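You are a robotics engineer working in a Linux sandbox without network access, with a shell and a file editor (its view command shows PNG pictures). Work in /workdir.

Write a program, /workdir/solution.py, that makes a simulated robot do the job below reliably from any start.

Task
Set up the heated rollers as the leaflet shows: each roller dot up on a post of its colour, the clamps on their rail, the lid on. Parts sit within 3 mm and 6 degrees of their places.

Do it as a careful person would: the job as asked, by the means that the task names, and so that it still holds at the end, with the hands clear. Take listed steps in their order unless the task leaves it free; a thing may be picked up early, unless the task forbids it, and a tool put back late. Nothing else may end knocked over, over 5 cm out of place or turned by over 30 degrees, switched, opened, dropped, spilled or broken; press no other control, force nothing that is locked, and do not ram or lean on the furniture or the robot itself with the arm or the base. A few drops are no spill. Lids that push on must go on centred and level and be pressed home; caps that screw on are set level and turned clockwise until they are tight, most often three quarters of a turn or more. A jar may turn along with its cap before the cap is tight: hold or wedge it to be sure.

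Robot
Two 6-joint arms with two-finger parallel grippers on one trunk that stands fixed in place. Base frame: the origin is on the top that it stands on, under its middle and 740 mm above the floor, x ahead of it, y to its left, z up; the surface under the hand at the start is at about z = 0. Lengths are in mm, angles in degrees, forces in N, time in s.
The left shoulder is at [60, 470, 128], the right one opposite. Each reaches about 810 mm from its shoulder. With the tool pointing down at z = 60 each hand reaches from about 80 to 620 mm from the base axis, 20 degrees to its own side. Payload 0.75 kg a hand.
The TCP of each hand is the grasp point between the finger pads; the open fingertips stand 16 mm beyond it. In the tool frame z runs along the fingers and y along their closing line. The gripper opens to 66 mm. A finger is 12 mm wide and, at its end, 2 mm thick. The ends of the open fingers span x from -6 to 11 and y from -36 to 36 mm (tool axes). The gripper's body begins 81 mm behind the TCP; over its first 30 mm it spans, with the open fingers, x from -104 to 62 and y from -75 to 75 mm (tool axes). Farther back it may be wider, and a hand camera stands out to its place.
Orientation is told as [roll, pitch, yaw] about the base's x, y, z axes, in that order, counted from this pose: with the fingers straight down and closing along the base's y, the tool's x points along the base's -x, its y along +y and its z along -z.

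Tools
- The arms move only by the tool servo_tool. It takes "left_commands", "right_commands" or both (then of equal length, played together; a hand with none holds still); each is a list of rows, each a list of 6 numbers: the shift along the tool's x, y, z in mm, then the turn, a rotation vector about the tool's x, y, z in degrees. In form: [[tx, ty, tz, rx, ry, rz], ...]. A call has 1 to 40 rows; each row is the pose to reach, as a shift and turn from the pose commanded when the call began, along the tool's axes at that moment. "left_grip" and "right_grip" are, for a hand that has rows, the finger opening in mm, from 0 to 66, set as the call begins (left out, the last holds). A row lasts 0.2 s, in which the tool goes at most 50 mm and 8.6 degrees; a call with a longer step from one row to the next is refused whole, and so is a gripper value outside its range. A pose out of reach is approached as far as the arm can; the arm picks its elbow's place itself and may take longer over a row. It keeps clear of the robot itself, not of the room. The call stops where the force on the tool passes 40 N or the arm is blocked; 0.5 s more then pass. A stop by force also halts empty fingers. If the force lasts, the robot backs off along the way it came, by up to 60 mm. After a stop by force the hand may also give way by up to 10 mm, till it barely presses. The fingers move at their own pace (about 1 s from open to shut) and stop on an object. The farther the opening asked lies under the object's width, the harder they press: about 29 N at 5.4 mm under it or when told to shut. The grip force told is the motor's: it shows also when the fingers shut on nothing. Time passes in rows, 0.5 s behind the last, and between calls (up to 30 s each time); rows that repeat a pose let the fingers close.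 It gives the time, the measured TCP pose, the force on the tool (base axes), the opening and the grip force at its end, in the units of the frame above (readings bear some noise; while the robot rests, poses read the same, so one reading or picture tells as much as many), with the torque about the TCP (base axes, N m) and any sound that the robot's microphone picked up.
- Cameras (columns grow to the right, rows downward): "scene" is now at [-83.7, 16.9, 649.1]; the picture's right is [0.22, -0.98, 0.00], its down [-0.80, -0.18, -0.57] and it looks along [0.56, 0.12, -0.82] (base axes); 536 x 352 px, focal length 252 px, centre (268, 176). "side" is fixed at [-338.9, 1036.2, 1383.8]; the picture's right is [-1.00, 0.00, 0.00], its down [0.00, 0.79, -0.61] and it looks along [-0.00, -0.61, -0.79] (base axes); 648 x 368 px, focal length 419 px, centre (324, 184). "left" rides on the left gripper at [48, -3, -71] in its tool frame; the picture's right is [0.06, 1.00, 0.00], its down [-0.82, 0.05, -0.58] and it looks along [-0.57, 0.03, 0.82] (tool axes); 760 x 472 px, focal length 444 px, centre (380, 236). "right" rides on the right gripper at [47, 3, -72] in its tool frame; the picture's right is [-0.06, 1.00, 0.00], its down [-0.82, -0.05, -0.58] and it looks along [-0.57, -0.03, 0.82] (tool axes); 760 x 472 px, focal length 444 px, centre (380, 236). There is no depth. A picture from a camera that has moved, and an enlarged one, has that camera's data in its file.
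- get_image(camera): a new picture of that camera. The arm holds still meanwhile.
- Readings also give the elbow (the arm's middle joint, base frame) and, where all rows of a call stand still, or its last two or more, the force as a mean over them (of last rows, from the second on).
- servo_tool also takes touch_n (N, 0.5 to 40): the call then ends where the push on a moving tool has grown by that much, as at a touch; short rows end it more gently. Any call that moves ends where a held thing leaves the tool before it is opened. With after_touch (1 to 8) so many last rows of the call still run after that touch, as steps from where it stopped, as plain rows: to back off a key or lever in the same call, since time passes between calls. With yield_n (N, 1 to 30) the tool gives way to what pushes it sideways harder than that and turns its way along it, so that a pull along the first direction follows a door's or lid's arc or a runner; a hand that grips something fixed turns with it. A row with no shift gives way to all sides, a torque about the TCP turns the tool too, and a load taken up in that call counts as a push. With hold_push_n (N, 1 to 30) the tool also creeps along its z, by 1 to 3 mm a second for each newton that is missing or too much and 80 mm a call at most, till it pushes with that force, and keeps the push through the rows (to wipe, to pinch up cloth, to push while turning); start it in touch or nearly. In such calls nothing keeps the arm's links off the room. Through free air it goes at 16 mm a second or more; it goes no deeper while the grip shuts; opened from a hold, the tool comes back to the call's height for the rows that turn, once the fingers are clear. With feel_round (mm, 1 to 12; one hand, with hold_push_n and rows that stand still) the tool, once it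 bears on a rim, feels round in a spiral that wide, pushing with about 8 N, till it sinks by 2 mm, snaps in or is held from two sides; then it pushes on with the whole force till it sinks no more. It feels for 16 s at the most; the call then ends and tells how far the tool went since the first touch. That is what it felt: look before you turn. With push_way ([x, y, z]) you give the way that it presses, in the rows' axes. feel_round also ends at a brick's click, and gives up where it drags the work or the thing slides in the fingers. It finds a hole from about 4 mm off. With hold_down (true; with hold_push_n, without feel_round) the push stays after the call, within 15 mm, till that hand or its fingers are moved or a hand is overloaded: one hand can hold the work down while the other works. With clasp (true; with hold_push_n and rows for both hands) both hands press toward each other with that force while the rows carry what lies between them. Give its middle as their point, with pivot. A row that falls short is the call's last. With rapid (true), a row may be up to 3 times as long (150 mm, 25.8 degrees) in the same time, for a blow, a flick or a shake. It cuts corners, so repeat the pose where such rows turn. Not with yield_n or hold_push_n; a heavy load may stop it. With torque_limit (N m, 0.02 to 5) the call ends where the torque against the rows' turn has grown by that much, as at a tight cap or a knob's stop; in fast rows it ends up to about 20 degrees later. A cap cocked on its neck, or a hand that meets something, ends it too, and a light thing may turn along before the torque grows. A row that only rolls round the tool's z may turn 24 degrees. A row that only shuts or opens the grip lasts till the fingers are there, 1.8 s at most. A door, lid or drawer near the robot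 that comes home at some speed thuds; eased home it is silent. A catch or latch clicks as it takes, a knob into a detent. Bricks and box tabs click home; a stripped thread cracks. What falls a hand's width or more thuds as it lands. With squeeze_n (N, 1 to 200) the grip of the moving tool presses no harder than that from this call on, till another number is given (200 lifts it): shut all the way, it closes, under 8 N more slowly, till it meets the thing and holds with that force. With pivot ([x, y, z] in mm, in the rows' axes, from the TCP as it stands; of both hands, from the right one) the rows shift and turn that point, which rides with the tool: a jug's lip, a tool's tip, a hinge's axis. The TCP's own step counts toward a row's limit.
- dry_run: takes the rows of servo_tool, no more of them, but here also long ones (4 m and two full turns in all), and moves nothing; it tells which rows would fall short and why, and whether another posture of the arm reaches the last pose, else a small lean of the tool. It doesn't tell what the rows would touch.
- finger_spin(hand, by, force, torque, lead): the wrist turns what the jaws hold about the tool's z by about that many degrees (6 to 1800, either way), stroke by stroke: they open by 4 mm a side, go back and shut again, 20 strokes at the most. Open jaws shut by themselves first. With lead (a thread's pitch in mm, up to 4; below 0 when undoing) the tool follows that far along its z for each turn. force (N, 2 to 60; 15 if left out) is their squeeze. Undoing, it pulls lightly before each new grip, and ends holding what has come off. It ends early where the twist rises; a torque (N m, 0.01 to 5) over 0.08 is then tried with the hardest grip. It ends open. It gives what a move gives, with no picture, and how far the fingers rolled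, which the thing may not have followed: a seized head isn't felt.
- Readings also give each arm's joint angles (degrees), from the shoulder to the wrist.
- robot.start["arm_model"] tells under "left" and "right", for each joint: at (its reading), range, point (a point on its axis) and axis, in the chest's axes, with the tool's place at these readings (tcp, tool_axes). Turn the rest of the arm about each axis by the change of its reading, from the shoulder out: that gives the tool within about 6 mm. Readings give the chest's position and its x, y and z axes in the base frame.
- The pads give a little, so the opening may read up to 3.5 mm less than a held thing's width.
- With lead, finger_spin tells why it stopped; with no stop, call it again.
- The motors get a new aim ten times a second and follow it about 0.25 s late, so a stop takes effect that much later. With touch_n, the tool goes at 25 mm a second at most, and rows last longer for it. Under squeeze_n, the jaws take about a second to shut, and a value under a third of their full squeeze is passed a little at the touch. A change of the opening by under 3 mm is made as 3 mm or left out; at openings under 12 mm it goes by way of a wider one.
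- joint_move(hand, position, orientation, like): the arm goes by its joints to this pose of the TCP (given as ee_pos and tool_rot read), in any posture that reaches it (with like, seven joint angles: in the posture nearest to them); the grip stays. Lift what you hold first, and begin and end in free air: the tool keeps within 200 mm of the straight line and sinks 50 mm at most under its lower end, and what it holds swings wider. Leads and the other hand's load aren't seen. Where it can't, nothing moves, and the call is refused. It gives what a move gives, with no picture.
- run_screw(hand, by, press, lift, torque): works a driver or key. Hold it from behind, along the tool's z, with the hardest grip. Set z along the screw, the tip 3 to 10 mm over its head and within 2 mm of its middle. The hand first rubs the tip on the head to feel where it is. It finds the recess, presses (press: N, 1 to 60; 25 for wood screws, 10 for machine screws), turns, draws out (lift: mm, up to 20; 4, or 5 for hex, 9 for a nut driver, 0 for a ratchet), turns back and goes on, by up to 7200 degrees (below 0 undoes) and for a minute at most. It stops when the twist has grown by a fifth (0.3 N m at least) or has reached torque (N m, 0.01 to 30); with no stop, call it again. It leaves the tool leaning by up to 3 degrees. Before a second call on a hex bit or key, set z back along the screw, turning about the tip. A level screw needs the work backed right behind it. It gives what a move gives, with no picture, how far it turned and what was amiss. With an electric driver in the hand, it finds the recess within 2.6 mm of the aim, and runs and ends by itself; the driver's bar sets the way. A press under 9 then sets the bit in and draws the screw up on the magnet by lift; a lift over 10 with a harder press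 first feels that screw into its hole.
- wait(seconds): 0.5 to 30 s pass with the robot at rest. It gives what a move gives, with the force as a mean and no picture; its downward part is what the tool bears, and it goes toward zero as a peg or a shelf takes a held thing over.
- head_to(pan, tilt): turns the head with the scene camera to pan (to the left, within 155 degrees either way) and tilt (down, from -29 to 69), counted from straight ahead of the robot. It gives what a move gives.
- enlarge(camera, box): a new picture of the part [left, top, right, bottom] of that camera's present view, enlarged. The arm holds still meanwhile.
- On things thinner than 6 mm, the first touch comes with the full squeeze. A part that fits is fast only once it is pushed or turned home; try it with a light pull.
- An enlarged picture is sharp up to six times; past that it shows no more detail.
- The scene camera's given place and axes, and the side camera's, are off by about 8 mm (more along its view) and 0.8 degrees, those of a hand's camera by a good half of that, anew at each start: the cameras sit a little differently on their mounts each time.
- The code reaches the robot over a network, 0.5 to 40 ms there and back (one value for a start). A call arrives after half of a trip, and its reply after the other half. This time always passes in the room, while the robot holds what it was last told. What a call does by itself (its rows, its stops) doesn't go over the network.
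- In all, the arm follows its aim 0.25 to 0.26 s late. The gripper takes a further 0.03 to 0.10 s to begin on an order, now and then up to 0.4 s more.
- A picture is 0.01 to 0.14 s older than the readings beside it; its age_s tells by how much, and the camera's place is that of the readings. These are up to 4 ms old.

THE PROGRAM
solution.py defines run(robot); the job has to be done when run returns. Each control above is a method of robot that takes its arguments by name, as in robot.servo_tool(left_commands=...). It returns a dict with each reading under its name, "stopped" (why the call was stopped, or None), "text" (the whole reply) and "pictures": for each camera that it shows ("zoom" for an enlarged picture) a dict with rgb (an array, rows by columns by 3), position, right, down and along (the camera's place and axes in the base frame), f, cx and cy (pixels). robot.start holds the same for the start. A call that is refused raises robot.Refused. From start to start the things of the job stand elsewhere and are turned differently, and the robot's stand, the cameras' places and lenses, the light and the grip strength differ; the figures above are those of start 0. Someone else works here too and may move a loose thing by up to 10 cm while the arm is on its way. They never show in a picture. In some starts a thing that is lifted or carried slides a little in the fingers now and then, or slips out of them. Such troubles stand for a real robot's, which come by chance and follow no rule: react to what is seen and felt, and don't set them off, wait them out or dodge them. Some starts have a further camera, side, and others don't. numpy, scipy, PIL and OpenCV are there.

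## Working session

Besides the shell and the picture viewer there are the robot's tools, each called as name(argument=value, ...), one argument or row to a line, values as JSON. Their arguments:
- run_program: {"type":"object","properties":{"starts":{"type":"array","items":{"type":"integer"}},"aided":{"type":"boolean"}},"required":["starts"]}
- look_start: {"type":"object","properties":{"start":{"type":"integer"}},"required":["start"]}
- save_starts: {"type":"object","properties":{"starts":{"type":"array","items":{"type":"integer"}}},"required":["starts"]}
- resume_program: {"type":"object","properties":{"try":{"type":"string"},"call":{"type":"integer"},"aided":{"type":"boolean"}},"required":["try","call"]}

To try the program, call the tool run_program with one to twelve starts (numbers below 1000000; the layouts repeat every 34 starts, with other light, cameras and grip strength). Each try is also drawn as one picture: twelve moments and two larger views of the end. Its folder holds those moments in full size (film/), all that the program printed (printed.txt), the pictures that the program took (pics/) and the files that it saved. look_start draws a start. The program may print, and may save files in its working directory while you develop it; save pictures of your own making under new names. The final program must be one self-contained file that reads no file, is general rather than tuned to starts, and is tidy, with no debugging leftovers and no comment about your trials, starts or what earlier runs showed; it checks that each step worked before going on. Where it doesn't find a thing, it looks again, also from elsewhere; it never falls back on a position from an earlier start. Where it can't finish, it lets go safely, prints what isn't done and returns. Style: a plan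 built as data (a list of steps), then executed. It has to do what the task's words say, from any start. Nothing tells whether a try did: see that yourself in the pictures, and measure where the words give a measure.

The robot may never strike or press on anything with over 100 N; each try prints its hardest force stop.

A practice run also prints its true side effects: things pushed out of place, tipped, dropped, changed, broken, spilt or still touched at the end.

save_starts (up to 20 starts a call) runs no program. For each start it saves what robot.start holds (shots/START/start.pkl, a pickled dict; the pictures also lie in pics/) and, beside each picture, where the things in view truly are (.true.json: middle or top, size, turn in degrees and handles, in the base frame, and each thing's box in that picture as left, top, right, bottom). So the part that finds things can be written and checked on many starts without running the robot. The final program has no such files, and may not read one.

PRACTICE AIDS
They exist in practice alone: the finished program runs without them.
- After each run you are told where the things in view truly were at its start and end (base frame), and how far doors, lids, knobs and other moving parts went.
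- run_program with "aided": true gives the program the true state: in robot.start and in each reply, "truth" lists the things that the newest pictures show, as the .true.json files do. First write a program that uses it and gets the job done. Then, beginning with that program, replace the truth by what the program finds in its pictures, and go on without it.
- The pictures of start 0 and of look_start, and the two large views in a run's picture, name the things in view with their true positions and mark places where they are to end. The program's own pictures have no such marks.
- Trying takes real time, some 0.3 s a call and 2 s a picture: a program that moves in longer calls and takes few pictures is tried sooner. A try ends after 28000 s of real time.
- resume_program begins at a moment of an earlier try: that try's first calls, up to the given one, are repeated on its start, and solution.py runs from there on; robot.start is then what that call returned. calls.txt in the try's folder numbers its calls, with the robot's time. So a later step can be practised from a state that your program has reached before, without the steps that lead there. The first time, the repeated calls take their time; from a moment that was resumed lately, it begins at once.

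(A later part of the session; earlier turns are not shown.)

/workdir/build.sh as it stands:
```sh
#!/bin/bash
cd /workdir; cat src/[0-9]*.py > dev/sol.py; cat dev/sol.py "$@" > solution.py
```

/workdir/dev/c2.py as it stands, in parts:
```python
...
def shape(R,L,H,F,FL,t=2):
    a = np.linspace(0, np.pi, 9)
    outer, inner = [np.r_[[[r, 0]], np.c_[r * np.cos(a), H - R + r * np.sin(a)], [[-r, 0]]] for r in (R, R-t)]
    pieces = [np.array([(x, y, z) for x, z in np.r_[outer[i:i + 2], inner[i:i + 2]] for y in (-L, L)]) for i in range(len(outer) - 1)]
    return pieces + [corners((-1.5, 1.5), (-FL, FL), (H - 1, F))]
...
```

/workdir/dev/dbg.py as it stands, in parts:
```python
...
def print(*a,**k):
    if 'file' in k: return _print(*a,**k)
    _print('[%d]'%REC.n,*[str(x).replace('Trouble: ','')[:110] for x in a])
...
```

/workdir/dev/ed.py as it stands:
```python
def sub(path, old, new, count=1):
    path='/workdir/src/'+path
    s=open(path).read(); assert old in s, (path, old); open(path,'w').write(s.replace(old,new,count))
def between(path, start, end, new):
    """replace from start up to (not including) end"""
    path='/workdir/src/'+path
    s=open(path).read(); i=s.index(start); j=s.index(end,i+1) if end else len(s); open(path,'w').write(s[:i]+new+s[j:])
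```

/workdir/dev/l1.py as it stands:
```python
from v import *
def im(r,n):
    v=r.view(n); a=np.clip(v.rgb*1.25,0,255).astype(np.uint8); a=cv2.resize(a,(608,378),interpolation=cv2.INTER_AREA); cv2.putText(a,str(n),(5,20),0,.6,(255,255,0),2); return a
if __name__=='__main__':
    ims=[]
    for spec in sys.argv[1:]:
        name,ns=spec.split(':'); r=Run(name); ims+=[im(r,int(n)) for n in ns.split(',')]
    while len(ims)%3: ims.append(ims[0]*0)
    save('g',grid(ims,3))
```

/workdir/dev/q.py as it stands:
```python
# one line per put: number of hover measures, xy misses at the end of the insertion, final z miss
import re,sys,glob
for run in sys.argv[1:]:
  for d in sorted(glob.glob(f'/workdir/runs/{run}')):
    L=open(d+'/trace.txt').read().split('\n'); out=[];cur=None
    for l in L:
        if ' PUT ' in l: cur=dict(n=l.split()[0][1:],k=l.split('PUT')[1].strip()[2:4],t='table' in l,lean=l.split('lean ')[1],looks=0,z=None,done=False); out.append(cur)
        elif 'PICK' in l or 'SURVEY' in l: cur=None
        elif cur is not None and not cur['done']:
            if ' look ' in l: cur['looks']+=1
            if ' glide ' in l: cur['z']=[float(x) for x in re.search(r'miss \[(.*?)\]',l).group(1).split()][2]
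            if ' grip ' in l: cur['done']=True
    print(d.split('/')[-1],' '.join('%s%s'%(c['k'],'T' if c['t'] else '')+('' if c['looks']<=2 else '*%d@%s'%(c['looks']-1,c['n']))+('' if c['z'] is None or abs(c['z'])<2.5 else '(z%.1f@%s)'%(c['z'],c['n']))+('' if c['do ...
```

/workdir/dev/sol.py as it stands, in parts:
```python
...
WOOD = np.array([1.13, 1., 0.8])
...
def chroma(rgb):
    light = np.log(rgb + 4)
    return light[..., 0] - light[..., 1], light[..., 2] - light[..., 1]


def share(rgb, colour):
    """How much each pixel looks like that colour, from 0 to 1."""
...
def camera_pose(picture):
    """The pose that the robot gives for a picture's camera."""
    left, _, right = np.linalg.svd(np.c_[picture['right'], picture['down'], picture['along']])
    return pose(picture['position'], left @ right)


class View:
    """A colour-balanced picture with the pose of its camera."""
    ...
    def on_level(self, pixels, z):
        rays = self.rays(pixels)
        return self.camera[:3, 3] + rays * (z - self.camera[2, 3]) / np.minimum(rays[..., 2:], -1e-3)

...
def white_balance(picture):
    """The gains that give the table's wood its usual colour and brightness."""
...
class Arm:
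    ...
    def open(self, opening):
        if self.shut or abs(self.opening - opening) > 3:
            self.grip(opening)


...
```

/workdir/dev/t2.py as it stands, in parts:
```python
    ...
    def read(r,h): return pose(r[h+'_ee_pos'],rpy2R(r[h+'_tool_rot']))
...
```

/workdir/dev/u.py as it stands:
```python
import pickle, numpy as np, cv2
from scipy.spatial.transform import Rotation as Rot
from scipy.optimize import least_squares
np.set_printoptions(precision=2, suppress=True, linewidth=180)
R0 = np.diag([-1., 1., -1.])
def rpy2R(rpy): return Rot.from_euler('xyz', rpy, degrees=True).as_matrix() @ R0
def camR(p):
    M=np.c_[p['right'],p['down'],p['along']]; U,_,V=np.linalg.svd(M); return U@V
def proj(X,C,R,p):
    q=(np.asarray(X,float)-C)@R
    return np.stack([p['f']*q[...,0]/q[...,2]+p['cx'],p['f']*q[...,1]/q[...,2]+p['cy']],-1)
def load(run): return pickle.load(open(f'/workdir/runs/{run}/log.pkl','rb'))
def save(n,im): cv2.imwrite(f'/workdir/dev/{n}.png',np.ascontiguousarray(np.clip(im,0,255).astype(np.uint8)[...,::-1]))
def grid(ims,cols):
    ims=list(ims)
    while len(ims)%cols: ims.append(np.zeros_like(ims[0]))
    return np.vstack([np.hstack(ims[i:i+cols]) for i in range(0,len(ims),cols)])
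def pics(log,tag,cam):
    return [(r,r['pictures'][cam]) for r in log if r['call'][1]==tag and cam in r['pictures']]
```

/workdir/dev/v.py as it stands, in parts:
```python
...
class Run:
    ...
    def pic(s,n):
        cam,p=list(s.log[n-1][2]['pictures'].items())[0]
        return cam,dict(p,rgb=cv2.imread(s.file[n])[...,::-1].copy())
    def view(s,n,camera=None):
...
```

```bash
cd /workdir && python dev/q.py '021_*'; cat > dev/sh.sh <<'E'
#!/bin/bash
awk -v a=$2 -v b=$3 '{n=substr($1,2)+0; if(n>=a&&n<=b) print}' /workdir/runs/$1/trace.txt | sed 's/  */ /g; s/\[ /[/g; s/ jit \[[^]]*\]//' | cut -c1-${4:-130}
E
chmod +x dev/sh.sh; dev/sh.sh 021_start7 636 659; cd dev; python l1.py 021_start7:641,645,659
```

```text
021_start1 pu pu pu pu pi pi pi pi te te te te te cl*6@307! cl*6@358 cl*3@428 cl cl clT cl*3@535 li(z3.3@586)
021_start10 pu pu pu pu(z3.2@86) pi pi pi pi te te te*4@228 te te clT cl*2@350 clT cl clT(z2.5@416) cl*2@432(z3.4@432)! cl*2@450 clT cl(z3.0@492) li
021_start11 pu pu pu pu*2@89 pi pi pi pi te te te te te cl cl*2@310 cl*3@337 cl li(z3.2@412)
021_start2 pu! pu puT pu puT pu*2@152 pu pi piT pi piT pi piT! piT(z5.6@321) pi teT te teT te teT te te te cl cl cl clT cl li(z2.9@633)
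021_start5 pu pu pu puT pu pi pi pi piT pi te te te te te clT(z3.0@337) cl clT(z2.8@378) cl clT(z3.0@412) cl clT cl li(z2.8@505)
021_start6 pu pu*4@56 pu pu pi pi pi pi te te te te te cl cl cl*2@374! cl*2@391 cl cl li(z3.1@485)
021_start7 pu pu(z-3.4@56)! pu(z9.4@78) pu puT pu puT pu pi pi piT pi piT pi te te te te*2@401 teT te clT cl clT cl*2@528 clT cl clT cl
021_start8 pu(z2.5@32) pu pu pu pi(z-5.5@105)! pi pi pi pi te*3@220 te te te te cl cl(z3.6@362) cl*2@385 cl li(z2.6@441) li(z2.9@479)
[639 1004s] fit lid agree 120 d [-5.1 -0.7 -0.2] [-0. 0.2 -0.7] at [447.2 435.5 52.3]
[639 1004s] SURVEY H [354.4 115.6 35.5] missing {} scene [2.5 -4.5 -1.1 -0.2 0.2 -0.5] [('lid', array([447. , 435.5, -0.2]))]
[639 1004s] PICK ('lid', 0.0, 0.0) l at [447. 435.5 -0.2] lean 0 w 13.6
[640 1008s] travel l [333.2 325.2 317.3] lean 20 q [-42. -10. 87. 24. 102. -82.] miss [0.9 0.8 0.6]
[641 1009s] grip 37.6 -> 37.3 0.1
[642 1009s] look l marks 0 found 0 heater 0 res 0.0/0.0 H [354.4 115.6 35.5]
[642 1009s] fit lid agree 62 d [-3.2 -2.7 -1.3] [0.2 0.1 0.2] at [444. 432.8 51. ]
[642 1009s] PICK ('lid', 0.0, 0.0) l at [443.7 432.9 -1.5] lean 0 w 13.6
[643 1014s] glide l z123 miss [2.3 2.4 1.4] rot [-0. -0.3 0.1] F [0.1 -0.2 1.5]
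[644 1016s] glide l z123 miss [-0.4 -1.8 -1.4] rot [-0.1 0.1 -0.3] F [3.8 -0.8 0.7]
[645 1016s] cover 0.11
[645 1016s] TROUBLE a lid part has gone from before the fingers
[646 1017s] glide l z152 miss [-1.1 -0.7 -0.3] rot [-0.1 0.1 -0. ] F [0.7 0. -1.5]
[655 1020s] fit lid agree 120 d [-4.9 -0.1 -0.2] [-0. 0.2 -0.7] at [447.4 435.5 52.3]
[655 1020s] SURVEY H [354.4 115.6 35.5] missing {} scene [2.6 -4.5 -1.1 -0.2 0.2 -0.5] [('lid', array([447.1, 435.5, -0.2]))]
[655 1020s] PICK ('lid', 0.0, 0.0) l at [447.1 435.5 -0.2] lean 25 w 13.6
[656 1024s] travel l [333.3 325.2 317.3] lean 20 q [-42. -10. 86. 23. 102. -82.] miss [2.6 -2.2 -2. ]
[657 1024s] look l marks 0 found 0 heater 0 res 0.0/0.0 H [354.4 115.6 35.5]
[657 1024s] fit lid agree 38 d [-1.2 -2.9 -1.6] [0.1 0.2 0.2] at [446.1 432.6 50.7]
[657 1024s] PICK ('lid', 0.0, 0.0) l at [445.7 432.7 -1.8] lean 25 w 13.6
[658 1029s] glide l z123 miss [-0.8 1.3 1. ] rot [-0.2 0.1 0.6] F [0.2 -0.1 1.1]
[659 1029s] cover 0.07
[659 1029s] TROUBLE a lid part has gone from before the fingersTraceback (most recent call last):
  File "/workdir/dev/l1.py", line 7, in <module>
    name,ns=spec.split(':'); r=Run(name); ims+=[im(r,int(n)) for n in ns.split(',')]
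                                                ~~^^^^^^^^^^
  File "/workdir/dev/l1.py", line 3, in im
    v=r.view(n); a=np.clip(v.rgb*1.25,0,255).astype(np.uint8); a=cv2.resize(a,(608,378),interpolation=cv2.INTER_AREA); cv2.putText(a,str(n),(5,20),0,.6,(255,255,0),2); return a
  File "/workdir/dev/v.py", line 16, in view
    cam,p=s.pic(n); cam='scene' if cam=='zoom' else cam
          ~~~~~^^^
  File "/workdir/dev/v.py", line 13, in pic
    cam,p=list(s.log[n-1][2]['pictures'].items())[0]
          ~~~~~~~~~~~~~~~~~~~~~~~~~~~~~~~~~~~~~~~^^^
IndexError: list index out of range
```

```bash
cd /workdir/dev; cat > x1.py <<'E'
from v import *
np.set_printoptions(precision=2)
ims=[]
for name,n in (('021_start7',642),('021_start7',645)):
    r=Run(name); v=r.view(n); print(r.gain)
    a=np.clip(v.rgb*1.25,0,255).astype(np.uint8); m=(share(cv2.GaussianBlur(v.rgb,(0,0),1),'lid')*255).astype(np.uint8)
    ims+=[cv2.resize(x,(608,378)) for x in (a,np.dstack([m]*3))]
    for p in ((380,60),(380,200),(380,400),(100,50),(700,50)): c=v.rgb[p[1]-5:p[1]+5,p[0]-5:p[0]+5].mean((0,1)); print(n,p,c,np.array(chroma(c)))
s=pickle.load(open('../shots/7/start.pkl','rb'))['pictures']
ims+=[cv2.resize(s[k]['rgb'],(608,378)) for k in ('left','scene')]
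save('g',grid(ims,3))
E
python x1.py
```

```text
{'left': array([1.32, 1.45, 1.35])}
642 (380, 60) [138.23 122.92 103.88] [ 0.11 -0.16]
642 (380, 200) [172.32 163.92 116.39] [ 0.05 -0.33]
642 (380, 400) [129.94 140.65 122.51] [-0.08 -0.13]
642 (100, 50) [151.27 143.02 100.93] [ 0.05 -0.34]
642 (700, 50) [200.39 191.37 135.61] [ 0.05 -0.34]
{'left': array([1.32, 1.45, 1.35])}
645 (380, 60) [171.02 148.66 137.19] [ 0.14 -0.08]
645 (380, 200) [145.94 126.99 117.31] [ 0.14 -0.08]
645 (380, 400) [144.14 123.62 108.65] [ 0.15 -0.12]
645 (100, 50) [150.99 130.07 105.62] [ 0.14 -0.2 ]
645 (700, 50) [200.4  189.58 134.74] [ 0.05 -0.33]
```

View /workdir/dev/g.png

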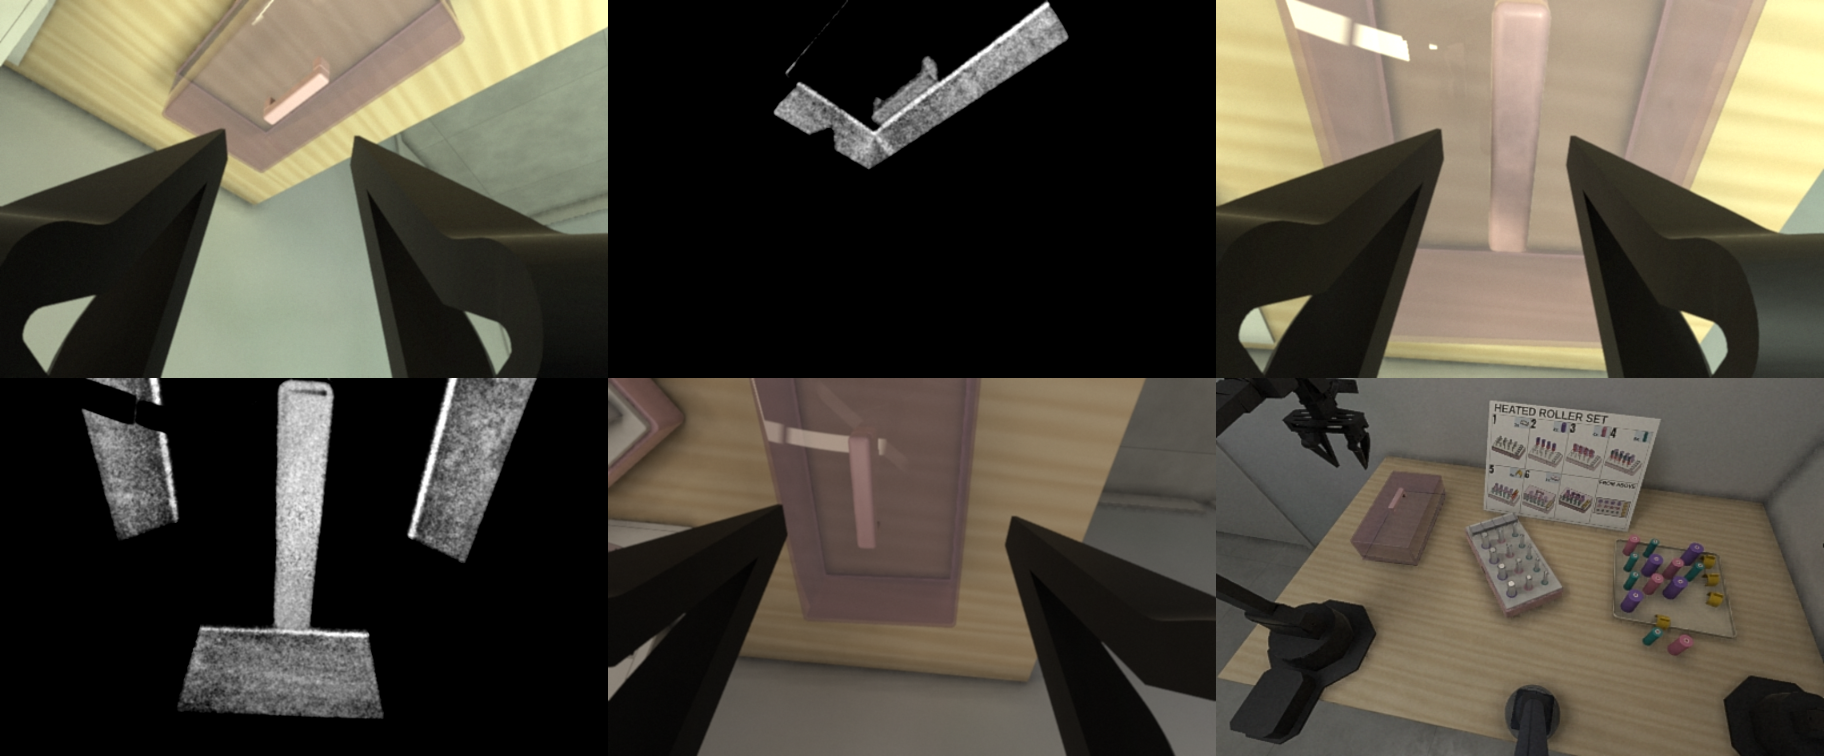

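```bash
cd /workdir/dev; cat > x1.py <<'E'
from v import *
np.set_printoptions(precision=0)
def wb2(picture):
    view = View(picture, camera_pose(picture))
    rgb = cv2.resize(view.rgb, None, fx=0.2, fy=0.2, interpolation=cv2.INTER_AREA)
    spot = view.on_level(np.stack(np.meshgrid(np.arange(rgb.shape[1]), np.arange(rgb.shape[0])), -1) * 5 + 2.5, 0)
    bright = rgb.sum(-1) > 0.45 * np.percentile(rgb.sum(-1), 90)
    u, v = chroma(rgb); yellow = u / 2 - v
    ok = bright & (spot[..., 0] > 0) & (spot[..., 0] < 640) & (np.abs(spot[..., 1]) < 600) & (yellow < 0.65)
    table, yellow = rgb[ok], yellow[ok]
    return WOOD * 125 / np.median(table[np.abs(yellow - np.percentile(yellow, 93) + 0.02) < 0.05], 0)
ch=lambda g: np.array([np.log(g[0]/g[1]),np.log(g[2]/g[1]),np.log(g[1])])*100
for d in sorted(glob.glob('/workdir/runs/02[01]_*')):
    r=Run(d.split('/')[-1]); st=pickle.load(open('/workdir/shots/%s/start.pkl'%d.split('start')[-1],'rb'))['pictures']; line=d[-7:]
    for cam in ('left','right'):
        ns=[n for n in r.file if list(r.log[n-1][2]['pictures'])[0]==cam][:5]
        G=np.array([ch(wb2(r.pic(n)[1])) for n in ns]); m=np.median(G,0)
        line+=' | %s old%s new%s sd%s'%(m,ch(white_balance(st[cam]))-m,ch(wb2(st[cam]))-m,G.std(0))
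    print(line)
E
python x1.py | sed 's/  */ /g; s/\. / /g; s/\.\]/]/g; s/\[ /[/g'
```

```text
_start0 | [13 -10 16] old[0 -0 -5] new[1 0 -7] sd[0 1 7] | [-5 0 2] old[-0 0 5] new[0 1 5] sd[0 1 3]
start13 | [-1 3 -24] old[0 0 -4] new[0 -1 -5] sd[0 1 3] | [4 -0 -30] old[-0 3 8] new[-0 2 6] sd[0 1 4]
start18 | [-2 5 12] old[0 -1 1] new[1 -0 -1] sd[0 0 2] | [-3 6 2] old[-0 1 16] new[0 0 15] sd[0 1 5]
_start3 | [-9 4 5] old[0 0 -1] new[0 1 -5] sd[1 1 7] | [-3 -2 5] old[-1 2 2] new[-0 1 3] sd[1 1 4]
_start4 | [-6 -1 22] old[-2 -12 6] new[1 -1 -14] sd[0 1 4] | [-4 0 9] old[-1 1 23] new[0 1 21] sd[0 0 2]
_start9 | [1 3 18] old[0 1 -3] new[0 0 -7] sd[0 1 5] | [-1 2 25] old[1 1 15] new[0 0 16] sd[0 0 5]
_start1 | [-5 1 2] old[-0 1 3] new[-0 1 -1] sd[0 1 5] | [-4 -0 4] old[-0 1 5] new[0 0 6] sd[0 1 5]
start10 | [1 2 -9] old[-2 -3 14] new[0 -0 9] sd[0 0 4] | [1 2 -2] old[-2 2 11] new[-1 1 12] sd[1 1 5]
start11 | [-3 6 -1] old[-1 1 8] new[0 1 1] sd[1 1 7] | [-0 6 -4] old[-0 2 18] new[-0 0 17] sd[1 1 6]
_start2 | [-9 5 16] old[-0 0 8] new[0 0 4] sd[0 1 3] | [-10 5 13] old[-2 4 19] new[-1 2 20] sd[0 1 8]
_start5 | [-6 4 21] old[-0 1 -3] new[-0 1 -3] sd[0 1 2] | [-3 3 30] old[-1 3 13] new[-1 1 12] sd[6 5 17]
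_start6 | [-4 5 29] old[-0 -0 1] new[-0 0 -4] sd[0 1 5] | [-4 -2 18] old[-0 1 17] new[-0 1 18] sd[0 1 10]
_start7 | [-4 6 9] old[-6 -13 28] new[0 0 7] sd[1 1 3] | [-2 5 4] old[-2 2 5] new[-1 1 5] sd[1 1 4]
_start8 | [-2 2 35] old[-1 1 -0] new[-0 1 -5] sd[0 1 7] | [-4 2 16] old[-1 1 10] new[1 0 9] sd[0 0 7]
```

```bash
cd /workdir/dev; cat > x2.py <<'E'
from ed import *
between('10_vision.py','def white_balance(','def scene_picture','''def white_balance(picture):
    """The gains that give the table's wood, the yellowest of the large surfaces, its usual colour and brightness."""
    view = View(picture, camera_pose(picture))
    rgb = cv2.resize(view.rgb, None, fx=0.2, fy=0.2, interpolation=cv2.INTER_AREA)
    x, y, _ = view.on_level(np.indices(rgb.shape[:2])[::-1].T * 5 + 2.5, 0).T
    rgb = rgb[(rgb.sum(-1) > 0.45 * np.percentile(rgb.sum(-1), 90)) & (0 < x) & (x < 640) & (np.abs(y) < 600)]
    u, v = chroma(rgb)
    bands = np.abs(u / 2 - v - np.arange(0.6, 0, -0.01)[:, None]) < 0.04
    first = np.argmax(bands.sum(1) > bands.sum(1).max() / 8)
    return WOOD * 125 / np.median(rgb[bands[first:first + 5].any(0)], 0)


''')
E
python x2.py; cd ..; ./build.sh; cd dev; python - <<'E' > x3.py
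s=open('x1.py').read()
s=s.replace("G=np.array([ch(wb2(r.pic(n)[1]))","G=np.array([ch(white_balance(r.pic(n)[1]))").replace("[:5]","[:12]").replace("' | %s old%s new%s sd%s'%(m,ch(white_balance(st[cam]))-m,ch(wb2(st[cam]))-m,G.std(0))","' | %s sd%s'%((ch(white_balance(st[cam]))-m),G.std(0)[:2])")
s+='''
for n in range(20):
    st=pickle.load(open('/workdir/shots/%d/start.pkl'%n,'rb'))['pictures']; print(n,[ (ch(white_balance(st[c]))-ch(wb2(st[c])))[:2].round() for c in ('left','right','scene')],end=' ')
'''
print(s)
E
python x3.py | sed 's/  */ /g; s/\. / /g; s/\.\]/]/g; s/\[ /[/g; s/array//g; s/[().]//g'
```

```text
_start0 | [1 -0 -6] sd[0 1] | [0 1 3] sd[1 1]
start13 | [0 -0 -5] sd[1 1] | [0 1 0] sd[0 2]
start18 | [1 -0 1] sd[1 1] | [1 0 10] sd[1 1]
_start3 | [0 0 -3] sd[1 1] | [-0 2 1] sd[1 1]
_start4 | [1 -1 -13] sd[0 1] | [0 1 15] sd[0 1]
_start9 | [0 0 -11] sd[0 1] | [0 0 12] sd[0 1]
_start1 | [0 0 -11] sd[1 1] | [0 -0 -1] sd[0 1]
start10 | [1 -1 7] sd[1 1] | [-1 0 15] sd[1 2]
start11 | [-0 -0 2] sd[1 1] | [-0 -0 14] sd[1 1]
_start2 | [0 -0 -1] sd[0 1] | [-0 1 12] sd[1 1]
_start5 | [0 -0 -3] sd[0 1] | [-0 1 9] sd[4 4]
_start6 | [0 0 -5] sd[1 0] | [-0 1 9] sd[0 1]
_start7 | [0 -1 3] sd[1 1] | [-0 1 2] sd[1 1]
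_start8 | [0 0 -6] sd[0 1] | [1 0 6] sd[0 1]
0 [[-0, 0], [-0, 0], [0, 0]] 1 [[-0, 0], [-0, 0], [-0, 0]] 2 [[-0, 0], [-0, 0], [-0, 1]] 3 [[-0, 0], [-0, 1], [-0, 0]] 4 [[-0, 1], [-0, 0], [-0, 0]] 5 [[-0, 0], [-0, 0], [-0, 0]] 6 [[-0, 1], [-0, 0], [-0, -0]] 7 [[-1, 0], [-0, 0], [-0, 0]] 8 [[-0, 0], [-0, 0], [0, 0]] 9 [[-0, 1], [-0, 0], [0, -0]] 10 [[-0, 1], [-1, 1], [-1, 1]] 11 [[-0, -0], [-0, 0], [-0, 0]] 12 [[-0, 1], [-0, 1], [-0, 0]] 13 [[-0, 0], [-0, 1], [-0, 1]] 14 [[-1, 1], [-0, 0], [-0, 0]] 15 [[-0, 0], [-0, 0], [-0, 0]] 16 [[-0, 0], [-0, 0], [0, 0]] 17 [[-1, 0], [-0, 0], [-0, 1]] 18 [[-0, 1], [-0, 1], [-0, 0]] 19 [[-0, 0], [-0, 1], [-0, 0]] 
```

```bash
cd /workdir; dev/sh.sh 021_start7 56 92 | grep -v cover; echo; dev/sh.sh 021_start8 105 128| grep -v cover
```

```text
[56 90s] glide r z141 miss [-1.1 0.8 0.8] rot [-0.2 -0. 0.4] F [0.5 -0.5 -3.3]
[56 90s] PUT ('purple', -53.0, 43.0) home [283.2 117.8 106.1] lean 30
[57 93s] travel r [250.3 44.9 186.1] lean 30 q [71. 18. 78. -4. 54. 9.] miss [-4.3 -0.1 2.1]
[58 93s] look r marks 2 found 1 heater 1 res 0.0/0.0 H [352.6 116.7 35.7]
[58 93s] fit purple agree 61 d [0.6 -0.2 0.9] [-0.2 1.2 0. ] at [246.8 47.6 161.9]
[59 96s] glide r z164 miss [2. 0.6 0.5] rot [0.1 -0.2 -0.3] F [2.2 6. 0.1]
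[60 96s] look r marks 3 found 2 heater 2 res 0.1/0.1 H [352.6 116.7 35.7]
[60 96s] fit purple agree 76 d [-0.3 0. 0.3] [-0.1 -0.8 0. ] at [286.1 120.7 138.5]
[61 98s] glide r z161 miss [1.7 0.9 -0.8] rot [-0.2 -0. -0.3] F [-2.3 -7.5 -2.5]
[62 99s] glide r z161 miss [1. 1.4 -0. ] rot [-0.1 -0.1 -0.3] F [1. 3.5 0.2]
[63 100s] glide r z161 miss [-0.2 0.4 -5. ] rot [-0.5 0.3 0.2] F [4.2 8.2 1.1]
[64 101s] glide r z161 miss [0. -0.2 -4.9] rot [-0.3 -0.2 -0.2] F [0.9 2.5 -2.4]
[65 102s] glide r z135 miss [-0.2 -0.1 -3.1] rot [-0.1 0. -0.1] F [0.4 0.3 2.1]
[66 104s] glide r z104 miss [1.1 0.6 10.4] rot [0.7 -0.3 -0.1] F [-2.5 -4.1 12.4]
[67 105s] glide r z104 miss [0. -0.1 10.3] rot [0.7 -0.4 0.1] F [-5.1 -9.9 17.4]
[68 106s] glide r z104 miss [0.3 0.9 10.1] rot [0.6 -0.2 0. ] F [-8.8 -18.1 24.3]
[68 106s] TROUBLE the purple part does not go down
[69 108s] glide r z192 miss [-0.2 0.8 -3.4] rot [-0.5 -0.2 -0. ] F [-2.7 -6.3 -2.3]
[78 116s] fit lid agree 117 d [-5.3 -1.7 -0.2] [-0. 0.2 -0.4] at [444.4 437.1 52.3]
[78 116s] SURVEY H [352.6 116.8 35.7] missing {} scene [2.3 -2.9 -1.7 -0.1 0.1 -0.7] [('clamp', array([396.4, -380.4, 2. ])), ('cl
[78 116s] PUT ('purple', -53.0, 43.0) home [281.6 118.9 104.8] lean 30
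[79 124s] travel r [196.2 100.8 184.8] lean 30 q [84. 33. 56. -24. 72. 55.] miss [1.8 -3.3 -0.4]
[80 124s] look r marks 6 found 5 heater 5 res 0.1/0.1 H [352.5 116.8 35.7]
[80 124s] fit purple agree 56 d [-0.1 -0.1 -0.8] [-0. 2.3 0. ] at [199.7 98.4 157.5]
[81 127s] glide r z164 miss [1.5 2.5 3.9] rot [0. 0.1 -0.2] F [1.2 6.7 1.1]
[82 127s] look r marks 4 found 2 heater 2 res 0.1/0.1 H [352.5 116.8 35.7]
[82 127s] fit purple agree 74 d [0.2 0. -0.2] [-0.1 0.5 0. ] at [285.4 123.1 141.5]
[83 129s] glide r z161 miss [0.4 -0. -5.3] rot [-0.2 0.2 0.2] F [1.8 5.7 -0.9]
[84 130s] glide r z161 miss [-1. -0.7 -2.4] rot [-0.3 0.1 -0.1] F [2.6 7.1 0. ]
[85 131s] glide r z161 miss [-0.5 2.1 0.9] rot [0.6 -0.4 0.6] F [1.8 9.8 -0.2]
[86 132s] glide r z161 miss [-0.5 -0.6 -5.3] rot [-0.1 0.1 0. ] F [-0.8 -0.8 -0.3]
[87 134s] glide r z135 miss [0.1 0.3 -12.1] rot [-0.6 -0.1 0.4] F [0.3 3.4 2.4]
[88 135s] glide r z105 miss [1.1 0.9 9.1] rot [0.5 -1. 0.4] F [-2.8 -5.1 15.6]
[89 136s] glide r z105 miss [-0.1 -0. 9.1] rot [0.2 -0.7 0.2] F [-5.5 -11.8 21.8]
[90 137s] glide r z105 miss [0.3 0.3 8.4] rot [0.4 -0.8 -0. ] F [-10. -16.8 27.4]
[90 137s] TROUBLE the purple part does not go down
[91 139s] glide r z193 miss [-3. 0.6 -16.4] rot [-1.4 0.9 0.4] F [-1.6 -8.6 -3.1]
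[92 143s] travel r [279.8 -182.9 140.8] lean 30 q [45. -10. 125. 21. 42. -41.] miss [3.2 -1.3 -6.8]

[105 150s] glide r z138 miss [-0.8 -0.6 0.7] rot [-0.1 0.1 0.1] F [0.1 -0.8 -2.1]
[105 150s] PUT ('pink', -106.0, 1.0) home [383. 82.5 105. ] lean 30
[107 158s] travel r [368.5 14. 205. ] lean 30 q [52. 25. 65. 18. 64. 155.] miss [-0.2 -0.1 1.1]
[108 158s] look r marks 7 found 6 heater 6 res 0.1/0.1 H [295.1 32.6 -147. ]
[108 158s] fit pink agree 191 d [0.4 -0. -1.6] [0.5 -2.7 -0. ] at [369.9 19.6 178.1]
[109 161s] glide r z165 miss [-1.3 1. 6.6] rot [0.2 0. -0.4] F [2.3 2.5 1.3]
[110 161s] look r marks 3 found 2 heater 2 res 0.0/0.0 H [295.1 32.5 -147. ]
[110 161s] fit pink agree 198 d [-0. -0.1 -0.1] [-0.3 0.2 -0. ] at [383.4 90.9 144. ]
[111 162s] glide r z162 miss [-1.3 1. -3.5] rot [-0.1 0.2 0.2] F [0.8 1. 1.6]
[112 163s] glide r z162 miss [-1.4 -0.1 -4.6] rot [-0.1 0.5 -0.1] F [-1.6 -1.2 -2.2]
[113 164s] glide r z162 miss [0.1 -0.3 -1.7] rot [-0.1 0.2 -0.2] F [-1.2 -1.7 -2.9]
[114 166s] glide r z136 miss [0.9 -0.4 -4.9] rot [-0.1 0.4 -0.6] F [-0.2 1.7 2.4]
[115 167s] glide r z106 miss [-0.4 1. 7. ] rot [0.4 -0.3 0.3] F [-2.5 -3.5 12.6]
[116 169s] glide r z106 miss [0.1 0.3 7. ] rot [0.3 -0.3 0.2] F [-4.3 -8.4 14.7]
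[117 170s] glide r z106 miss [0.1 -0.3 6.3] rot [0.5 -0.2 -0. ] F [-6.5 -12.1 17.9]
[117 170s] TROUBLE the pink part does not go down
[118 172s] glide r z193 miss [0.1 1. -5.5] rot [-0.1 0.6 -0.5] F [-5.1 -7.7 -2.8]
[127 179s] fit lid agree 128 d [0.5 6.2 -0. ] [-0. 0. 1.3] at [328.3 379.2 52.5]
[127 179s] SURVEY H [295.2 32.5 -147. ] missing {} scene [-4.1 0.5 3.5 -0.6 0.9 0.7] [('clamp', array([145.2, -310.6, 2. ])), ('cl
[127 179s] PUT ('pink', -106.0, 1.0) home [378.7 85.4 106.5] lean 33
```

```bash
cd /workdir; dev/sh.sh 021_start2 22 56 | grep -v cover; echo; dev/sh.sh 021_start2 296 332| grep -v cover; cd dev; python v.py 021_start7 60 58 60 80 82
```

```text
[22 39s] travel l [322.5 129.7 207.3] lean 10 q [-54. 21. 66. 5. 103. 23.] miss [1.2 0.1 2.9]
[23 39s] look l marks 9 found 9 heater 9 res 0.1/0.2 H [325.1 104.1 -81.4]
[24 42s] travel l [269.8 -161.6 110.5] lean 40 q [-70. 41. 59. -3. 40. 8.] miss [1.2 1.1 0.7]
[25 43s] grip 45.0 -> 44.8 0.0
[26 43s] look l marks 5 found 5 heater 0 res 0.0/0.0 H [325.5 104.4 -81.5]
[26 43s] PICK ('purple', -106.0, 43.0) l at [276.1 -188.5 2.1] lean 40 w 33.0
[27 45s] glide l z89 miss [-0.9 -1.2 -0.3] rot [0.3 -0. -0.1] F [0. 0.3 2. ]
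[29 47s] glide l z61 miss [-1.6 -0.6 -1.7] rot [-0.4 -0. -0.1] F [0. -1.2 1.9]
[30 48s] grip 0 -> 31.9 25.0
[31 50s] TROUBLE a purple part has slipped out of the fingers
[32 50s] grip 12.0 -> 12.2 0.0
[33 52s] glide l z153 miss [0.5 -0.3 -1.7] rot [-0. 0.1 0.2] F [-1.5 7.5 -1.9]
[42 58s] fit lid agree 126 d [-0.3 3.4 -0.1] [-0.1 -0. 0.1] at [416.4 435.9 52.4]
[42 58s] SURVEY H [342.8 156.2 -81. ] missing {} scene [0.3 2.1 0.9 -0.2 -0.1 -0.2] [('clamp', array([188.7, -246.1, 2. ])), ('cla
[42 58s] PICK ('purple', -106.0, 43.0) l at [270.1 -184.3 2. ] lean 40 w 33.0
[43 66s] travel l [249.4 -163.6 110.5] lean 40 q [-80. 45. 51. 28. 52. -45.] miss [-2.5 -4.6 -0.1]
[44 68s] grip 45.0 -> 44.8 0.0
[45 68s] look l marks 5 found 5 heater 0 res 0.0/0.1 H [342.9 156.2 -81. ]
[45 68s] PICK ('purple', -106.0, 43.0) l at [270.1 -184.2 2. ] lean 40 w 33.0
[46 70s] glide l z88 miss [2.3 5.3 0.2] rot [0.3 0.1 0.4] F [0.1 -1.6 1.7]
[47 71s] glide l z88 miss [3.8 1.5 -1.2] rot [0. -0. 0.6] F [-1.2 6. -0.3]
[48 72s] glide l z88 miss [-1.9 -1.6 1. ] rot [-0.3 -0.2 -0.2] F [1.5 -6.6 -0.2]
[49 73s] glide l z88 miss [-0.8 0.7 -0.5] rot [0.4 0.2 0.1] F [-0.4 3.5 -0.9]
[51 75s] glide l z60 miss [1. -0.3 -0.6] rot [-0. 0. 0.] F [1. -3.6 1.3]
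[52 76s] grip 0 -> 30.8 25.0
[53 78s] glide l z138 miss [-0.1 -1.4 0.7] rot [-0.1 0. -0. ] F [-1.3 3.4 -0.2]
[53 78s] PUT ('purple', -106.0, 43.0) home [365.1 269. 104.1] lean 40
[54 83s] travel l [365.1 269. 169.1] lean 40 q [-40. -18. 131. 25. 32. -35.] miss [-0.8 1.6 -4.5]
[55 83s] look l marks 0 found 0 heater 0 res 0.0/0.0 H [342.9 156.2 -81. ]
[55 83s] fit purple agree 95 d [-0.5 0.2 0.7] [0. 0.3 -0. ] at [367.1 270. 140. ]
[55 83s] TROUBLE the heater does not show where it was
[56 85s] glide l z190 miss [-0.1 -0.5 -0.4] rot [0.1 0.2 -0.2] F [0.9 0. -2.7]

[296 476s] travel r [428.3 -193.1 99.4] lean 30 q [43. 10. 108. -24. 39. 46.] miss [-2.3 0.8 0.4]
[297 476s] look r marks 2 found 2 heater 0 res 0.0/0.0 H [345.2 158.7 -80.4]
[297 476s] PICK ('pink', 53.0, 1.0) r at [455. -185.8 3.3] lean 30 w 27.0
[298 478s] glide r z77 miss [2.2 2.3 -0.9] rot [-0.2 -0. 0.2] F [-0.9 0.2 1.6]
[299 480s] glide r z77 miss [0.6 -1.3 -2.1] rot [-0. 0. 0.1] F [2.4 2.6 -1.7]
[301 481s] glide r z49 miss [1.7 0.4 2.5] rot [0.5 -0.4 0. ] F [0.5 0.1 2.1]
[302 482s] glide r z49 miss [-0.4 -2.2 -1.5] rot [0. 0.4 -0.4] F [-1.7 -1.6 0.7]
[303 484s] glide r z49 miss [4.7 3.2 4.5] rot [0.8 -0.7 -0.1] F [-3.3 -3.3 0.3]
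[304 484s] grip 0 -> 24.7 24.8
[305 486s] glide r z135 miss [-0.4 1.5 1.6] rot [0.6 -0.3 0.3] F [0.6 -0.3 -2. ]
[305 486s] PUT ('pink', 53.0, 1.0) table [210.9 53.3 51.3] lean 31
[306 493s] travel r [210.9 53.3 101.3] lean 31 q [73. 22. 90. 0. 39. -0.] miss [1.6 -0.4 1.5]
[307 493s] look r marks 5 found 3 heater 3 res 0.1/0.1 H [345.2 158.7 -80.4]
[307 493s] fit pink agree 79 d [-0.7 0. -2.1] [-0. -2.1 0. ] at [211.5 49.2 79.8]
[308 495s] glide r z70 miss [0.1 0.9 0.1] rot [0.1 0. 0. ] F [0.6 1.1 0.5]
[309 496s] glide r z53 miss [1.1 2.9 8.9] rot [0.9 -0.3 -0. ] F [-0.1 -2. 6.1]
[310 498s] glide r z53 miss [0.9 3.6 8.8] rot [1.1 -0.4 0.1] F [-0.9 -1.7 12.2]
[311 499s] glide r z53 miss [1.1 3.6 8.3] rot [1.3 -0.4 0.1] F [-1.4 -0.1 15.7]
[311 499s] TROUBLE the pink part does not go down
[312 501s] glide r z161 miss [-2.1 -0.7 -1.6] rot [-0.3 0.2 0.5] F [-0.1 0.1 -2.7]
[321 508s] fit lid agree 116 d [-1.8 3.1 -0. ] [0.2 -0.2 0.4] at [414.5 435.5 52.5]
[321 508s] SURVEY H [345.2 158.7 -80.4] missing {} scene [1.8 -0.9 3.2 -0.2 -0.4 -0.6] [('clamp', array([194.4, -245.7, 2. ])), ('
[321 508s] PUT ('pink', 53.0, 1.0) table [211.2 4.3 53.6] lean 29
[322 518s] travel r [211.2 4.3 103.6] lean 29 q [72. 14. 101. 2. 38. -3.] miss [-1.2 -1.9 -1.4]
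[323 518s] look r marks 3 found 1 heater 1 res 0.0/0.0 H [345.2 158.7 -80.4]
[323 518s] fit pink agree 76 d [-0.4 -0. -2.3] [0.2 7.7 -0. ] at [208.2 -4.1 78.7]
[324 520s] glide r z71 miss [0.3 2.5 1.4] rot [0.2 -0.3 -0.1] F [-0.6 0.6 1.5]
[325 522s] glide r z55 miss [0.5 1.7 5.9] rot [0.4 0.1 0.1] F [-0.3 -0.1 6.1]
[326 523s] glide r z55 miss [1.1 1.9 5.6] rot [0.9 -0.3 -0.1] F [-0.6 -1.6 10. ]
[327 524s] glide r z55 miss [1.4 3.2 5.6] rot [1.1 -0.3 0.2] F [-1.3 -3.3 14.3]
[328 525s] grip 39.0 -> 38.8 0.1
[329 526s] glide r z95 miss [3.1 3.2 14.7] rot [1.6 -1. -0. ] F [0.4 0.1 -3.4]
[329 526s] PICK ('pink', 53.0, 1.0) l at [210. -0. 0.] lean 0 w 27.0
[331 535s] travel l [210.7 -2.7 109. ] lean 0 q [-73. 30. 70. 1. 79. 4.] miss [0.8 -1.8 -0.5]
[332 535s] look l marks 1 found 1 heater 0 res 0.0/0.0 H [345.1 158.6 -80.4]
[332 535s] PICK ('pink', 53.0, 1.0) l at [213.2 8.8 -0. ] lean 0 w 27.0
```

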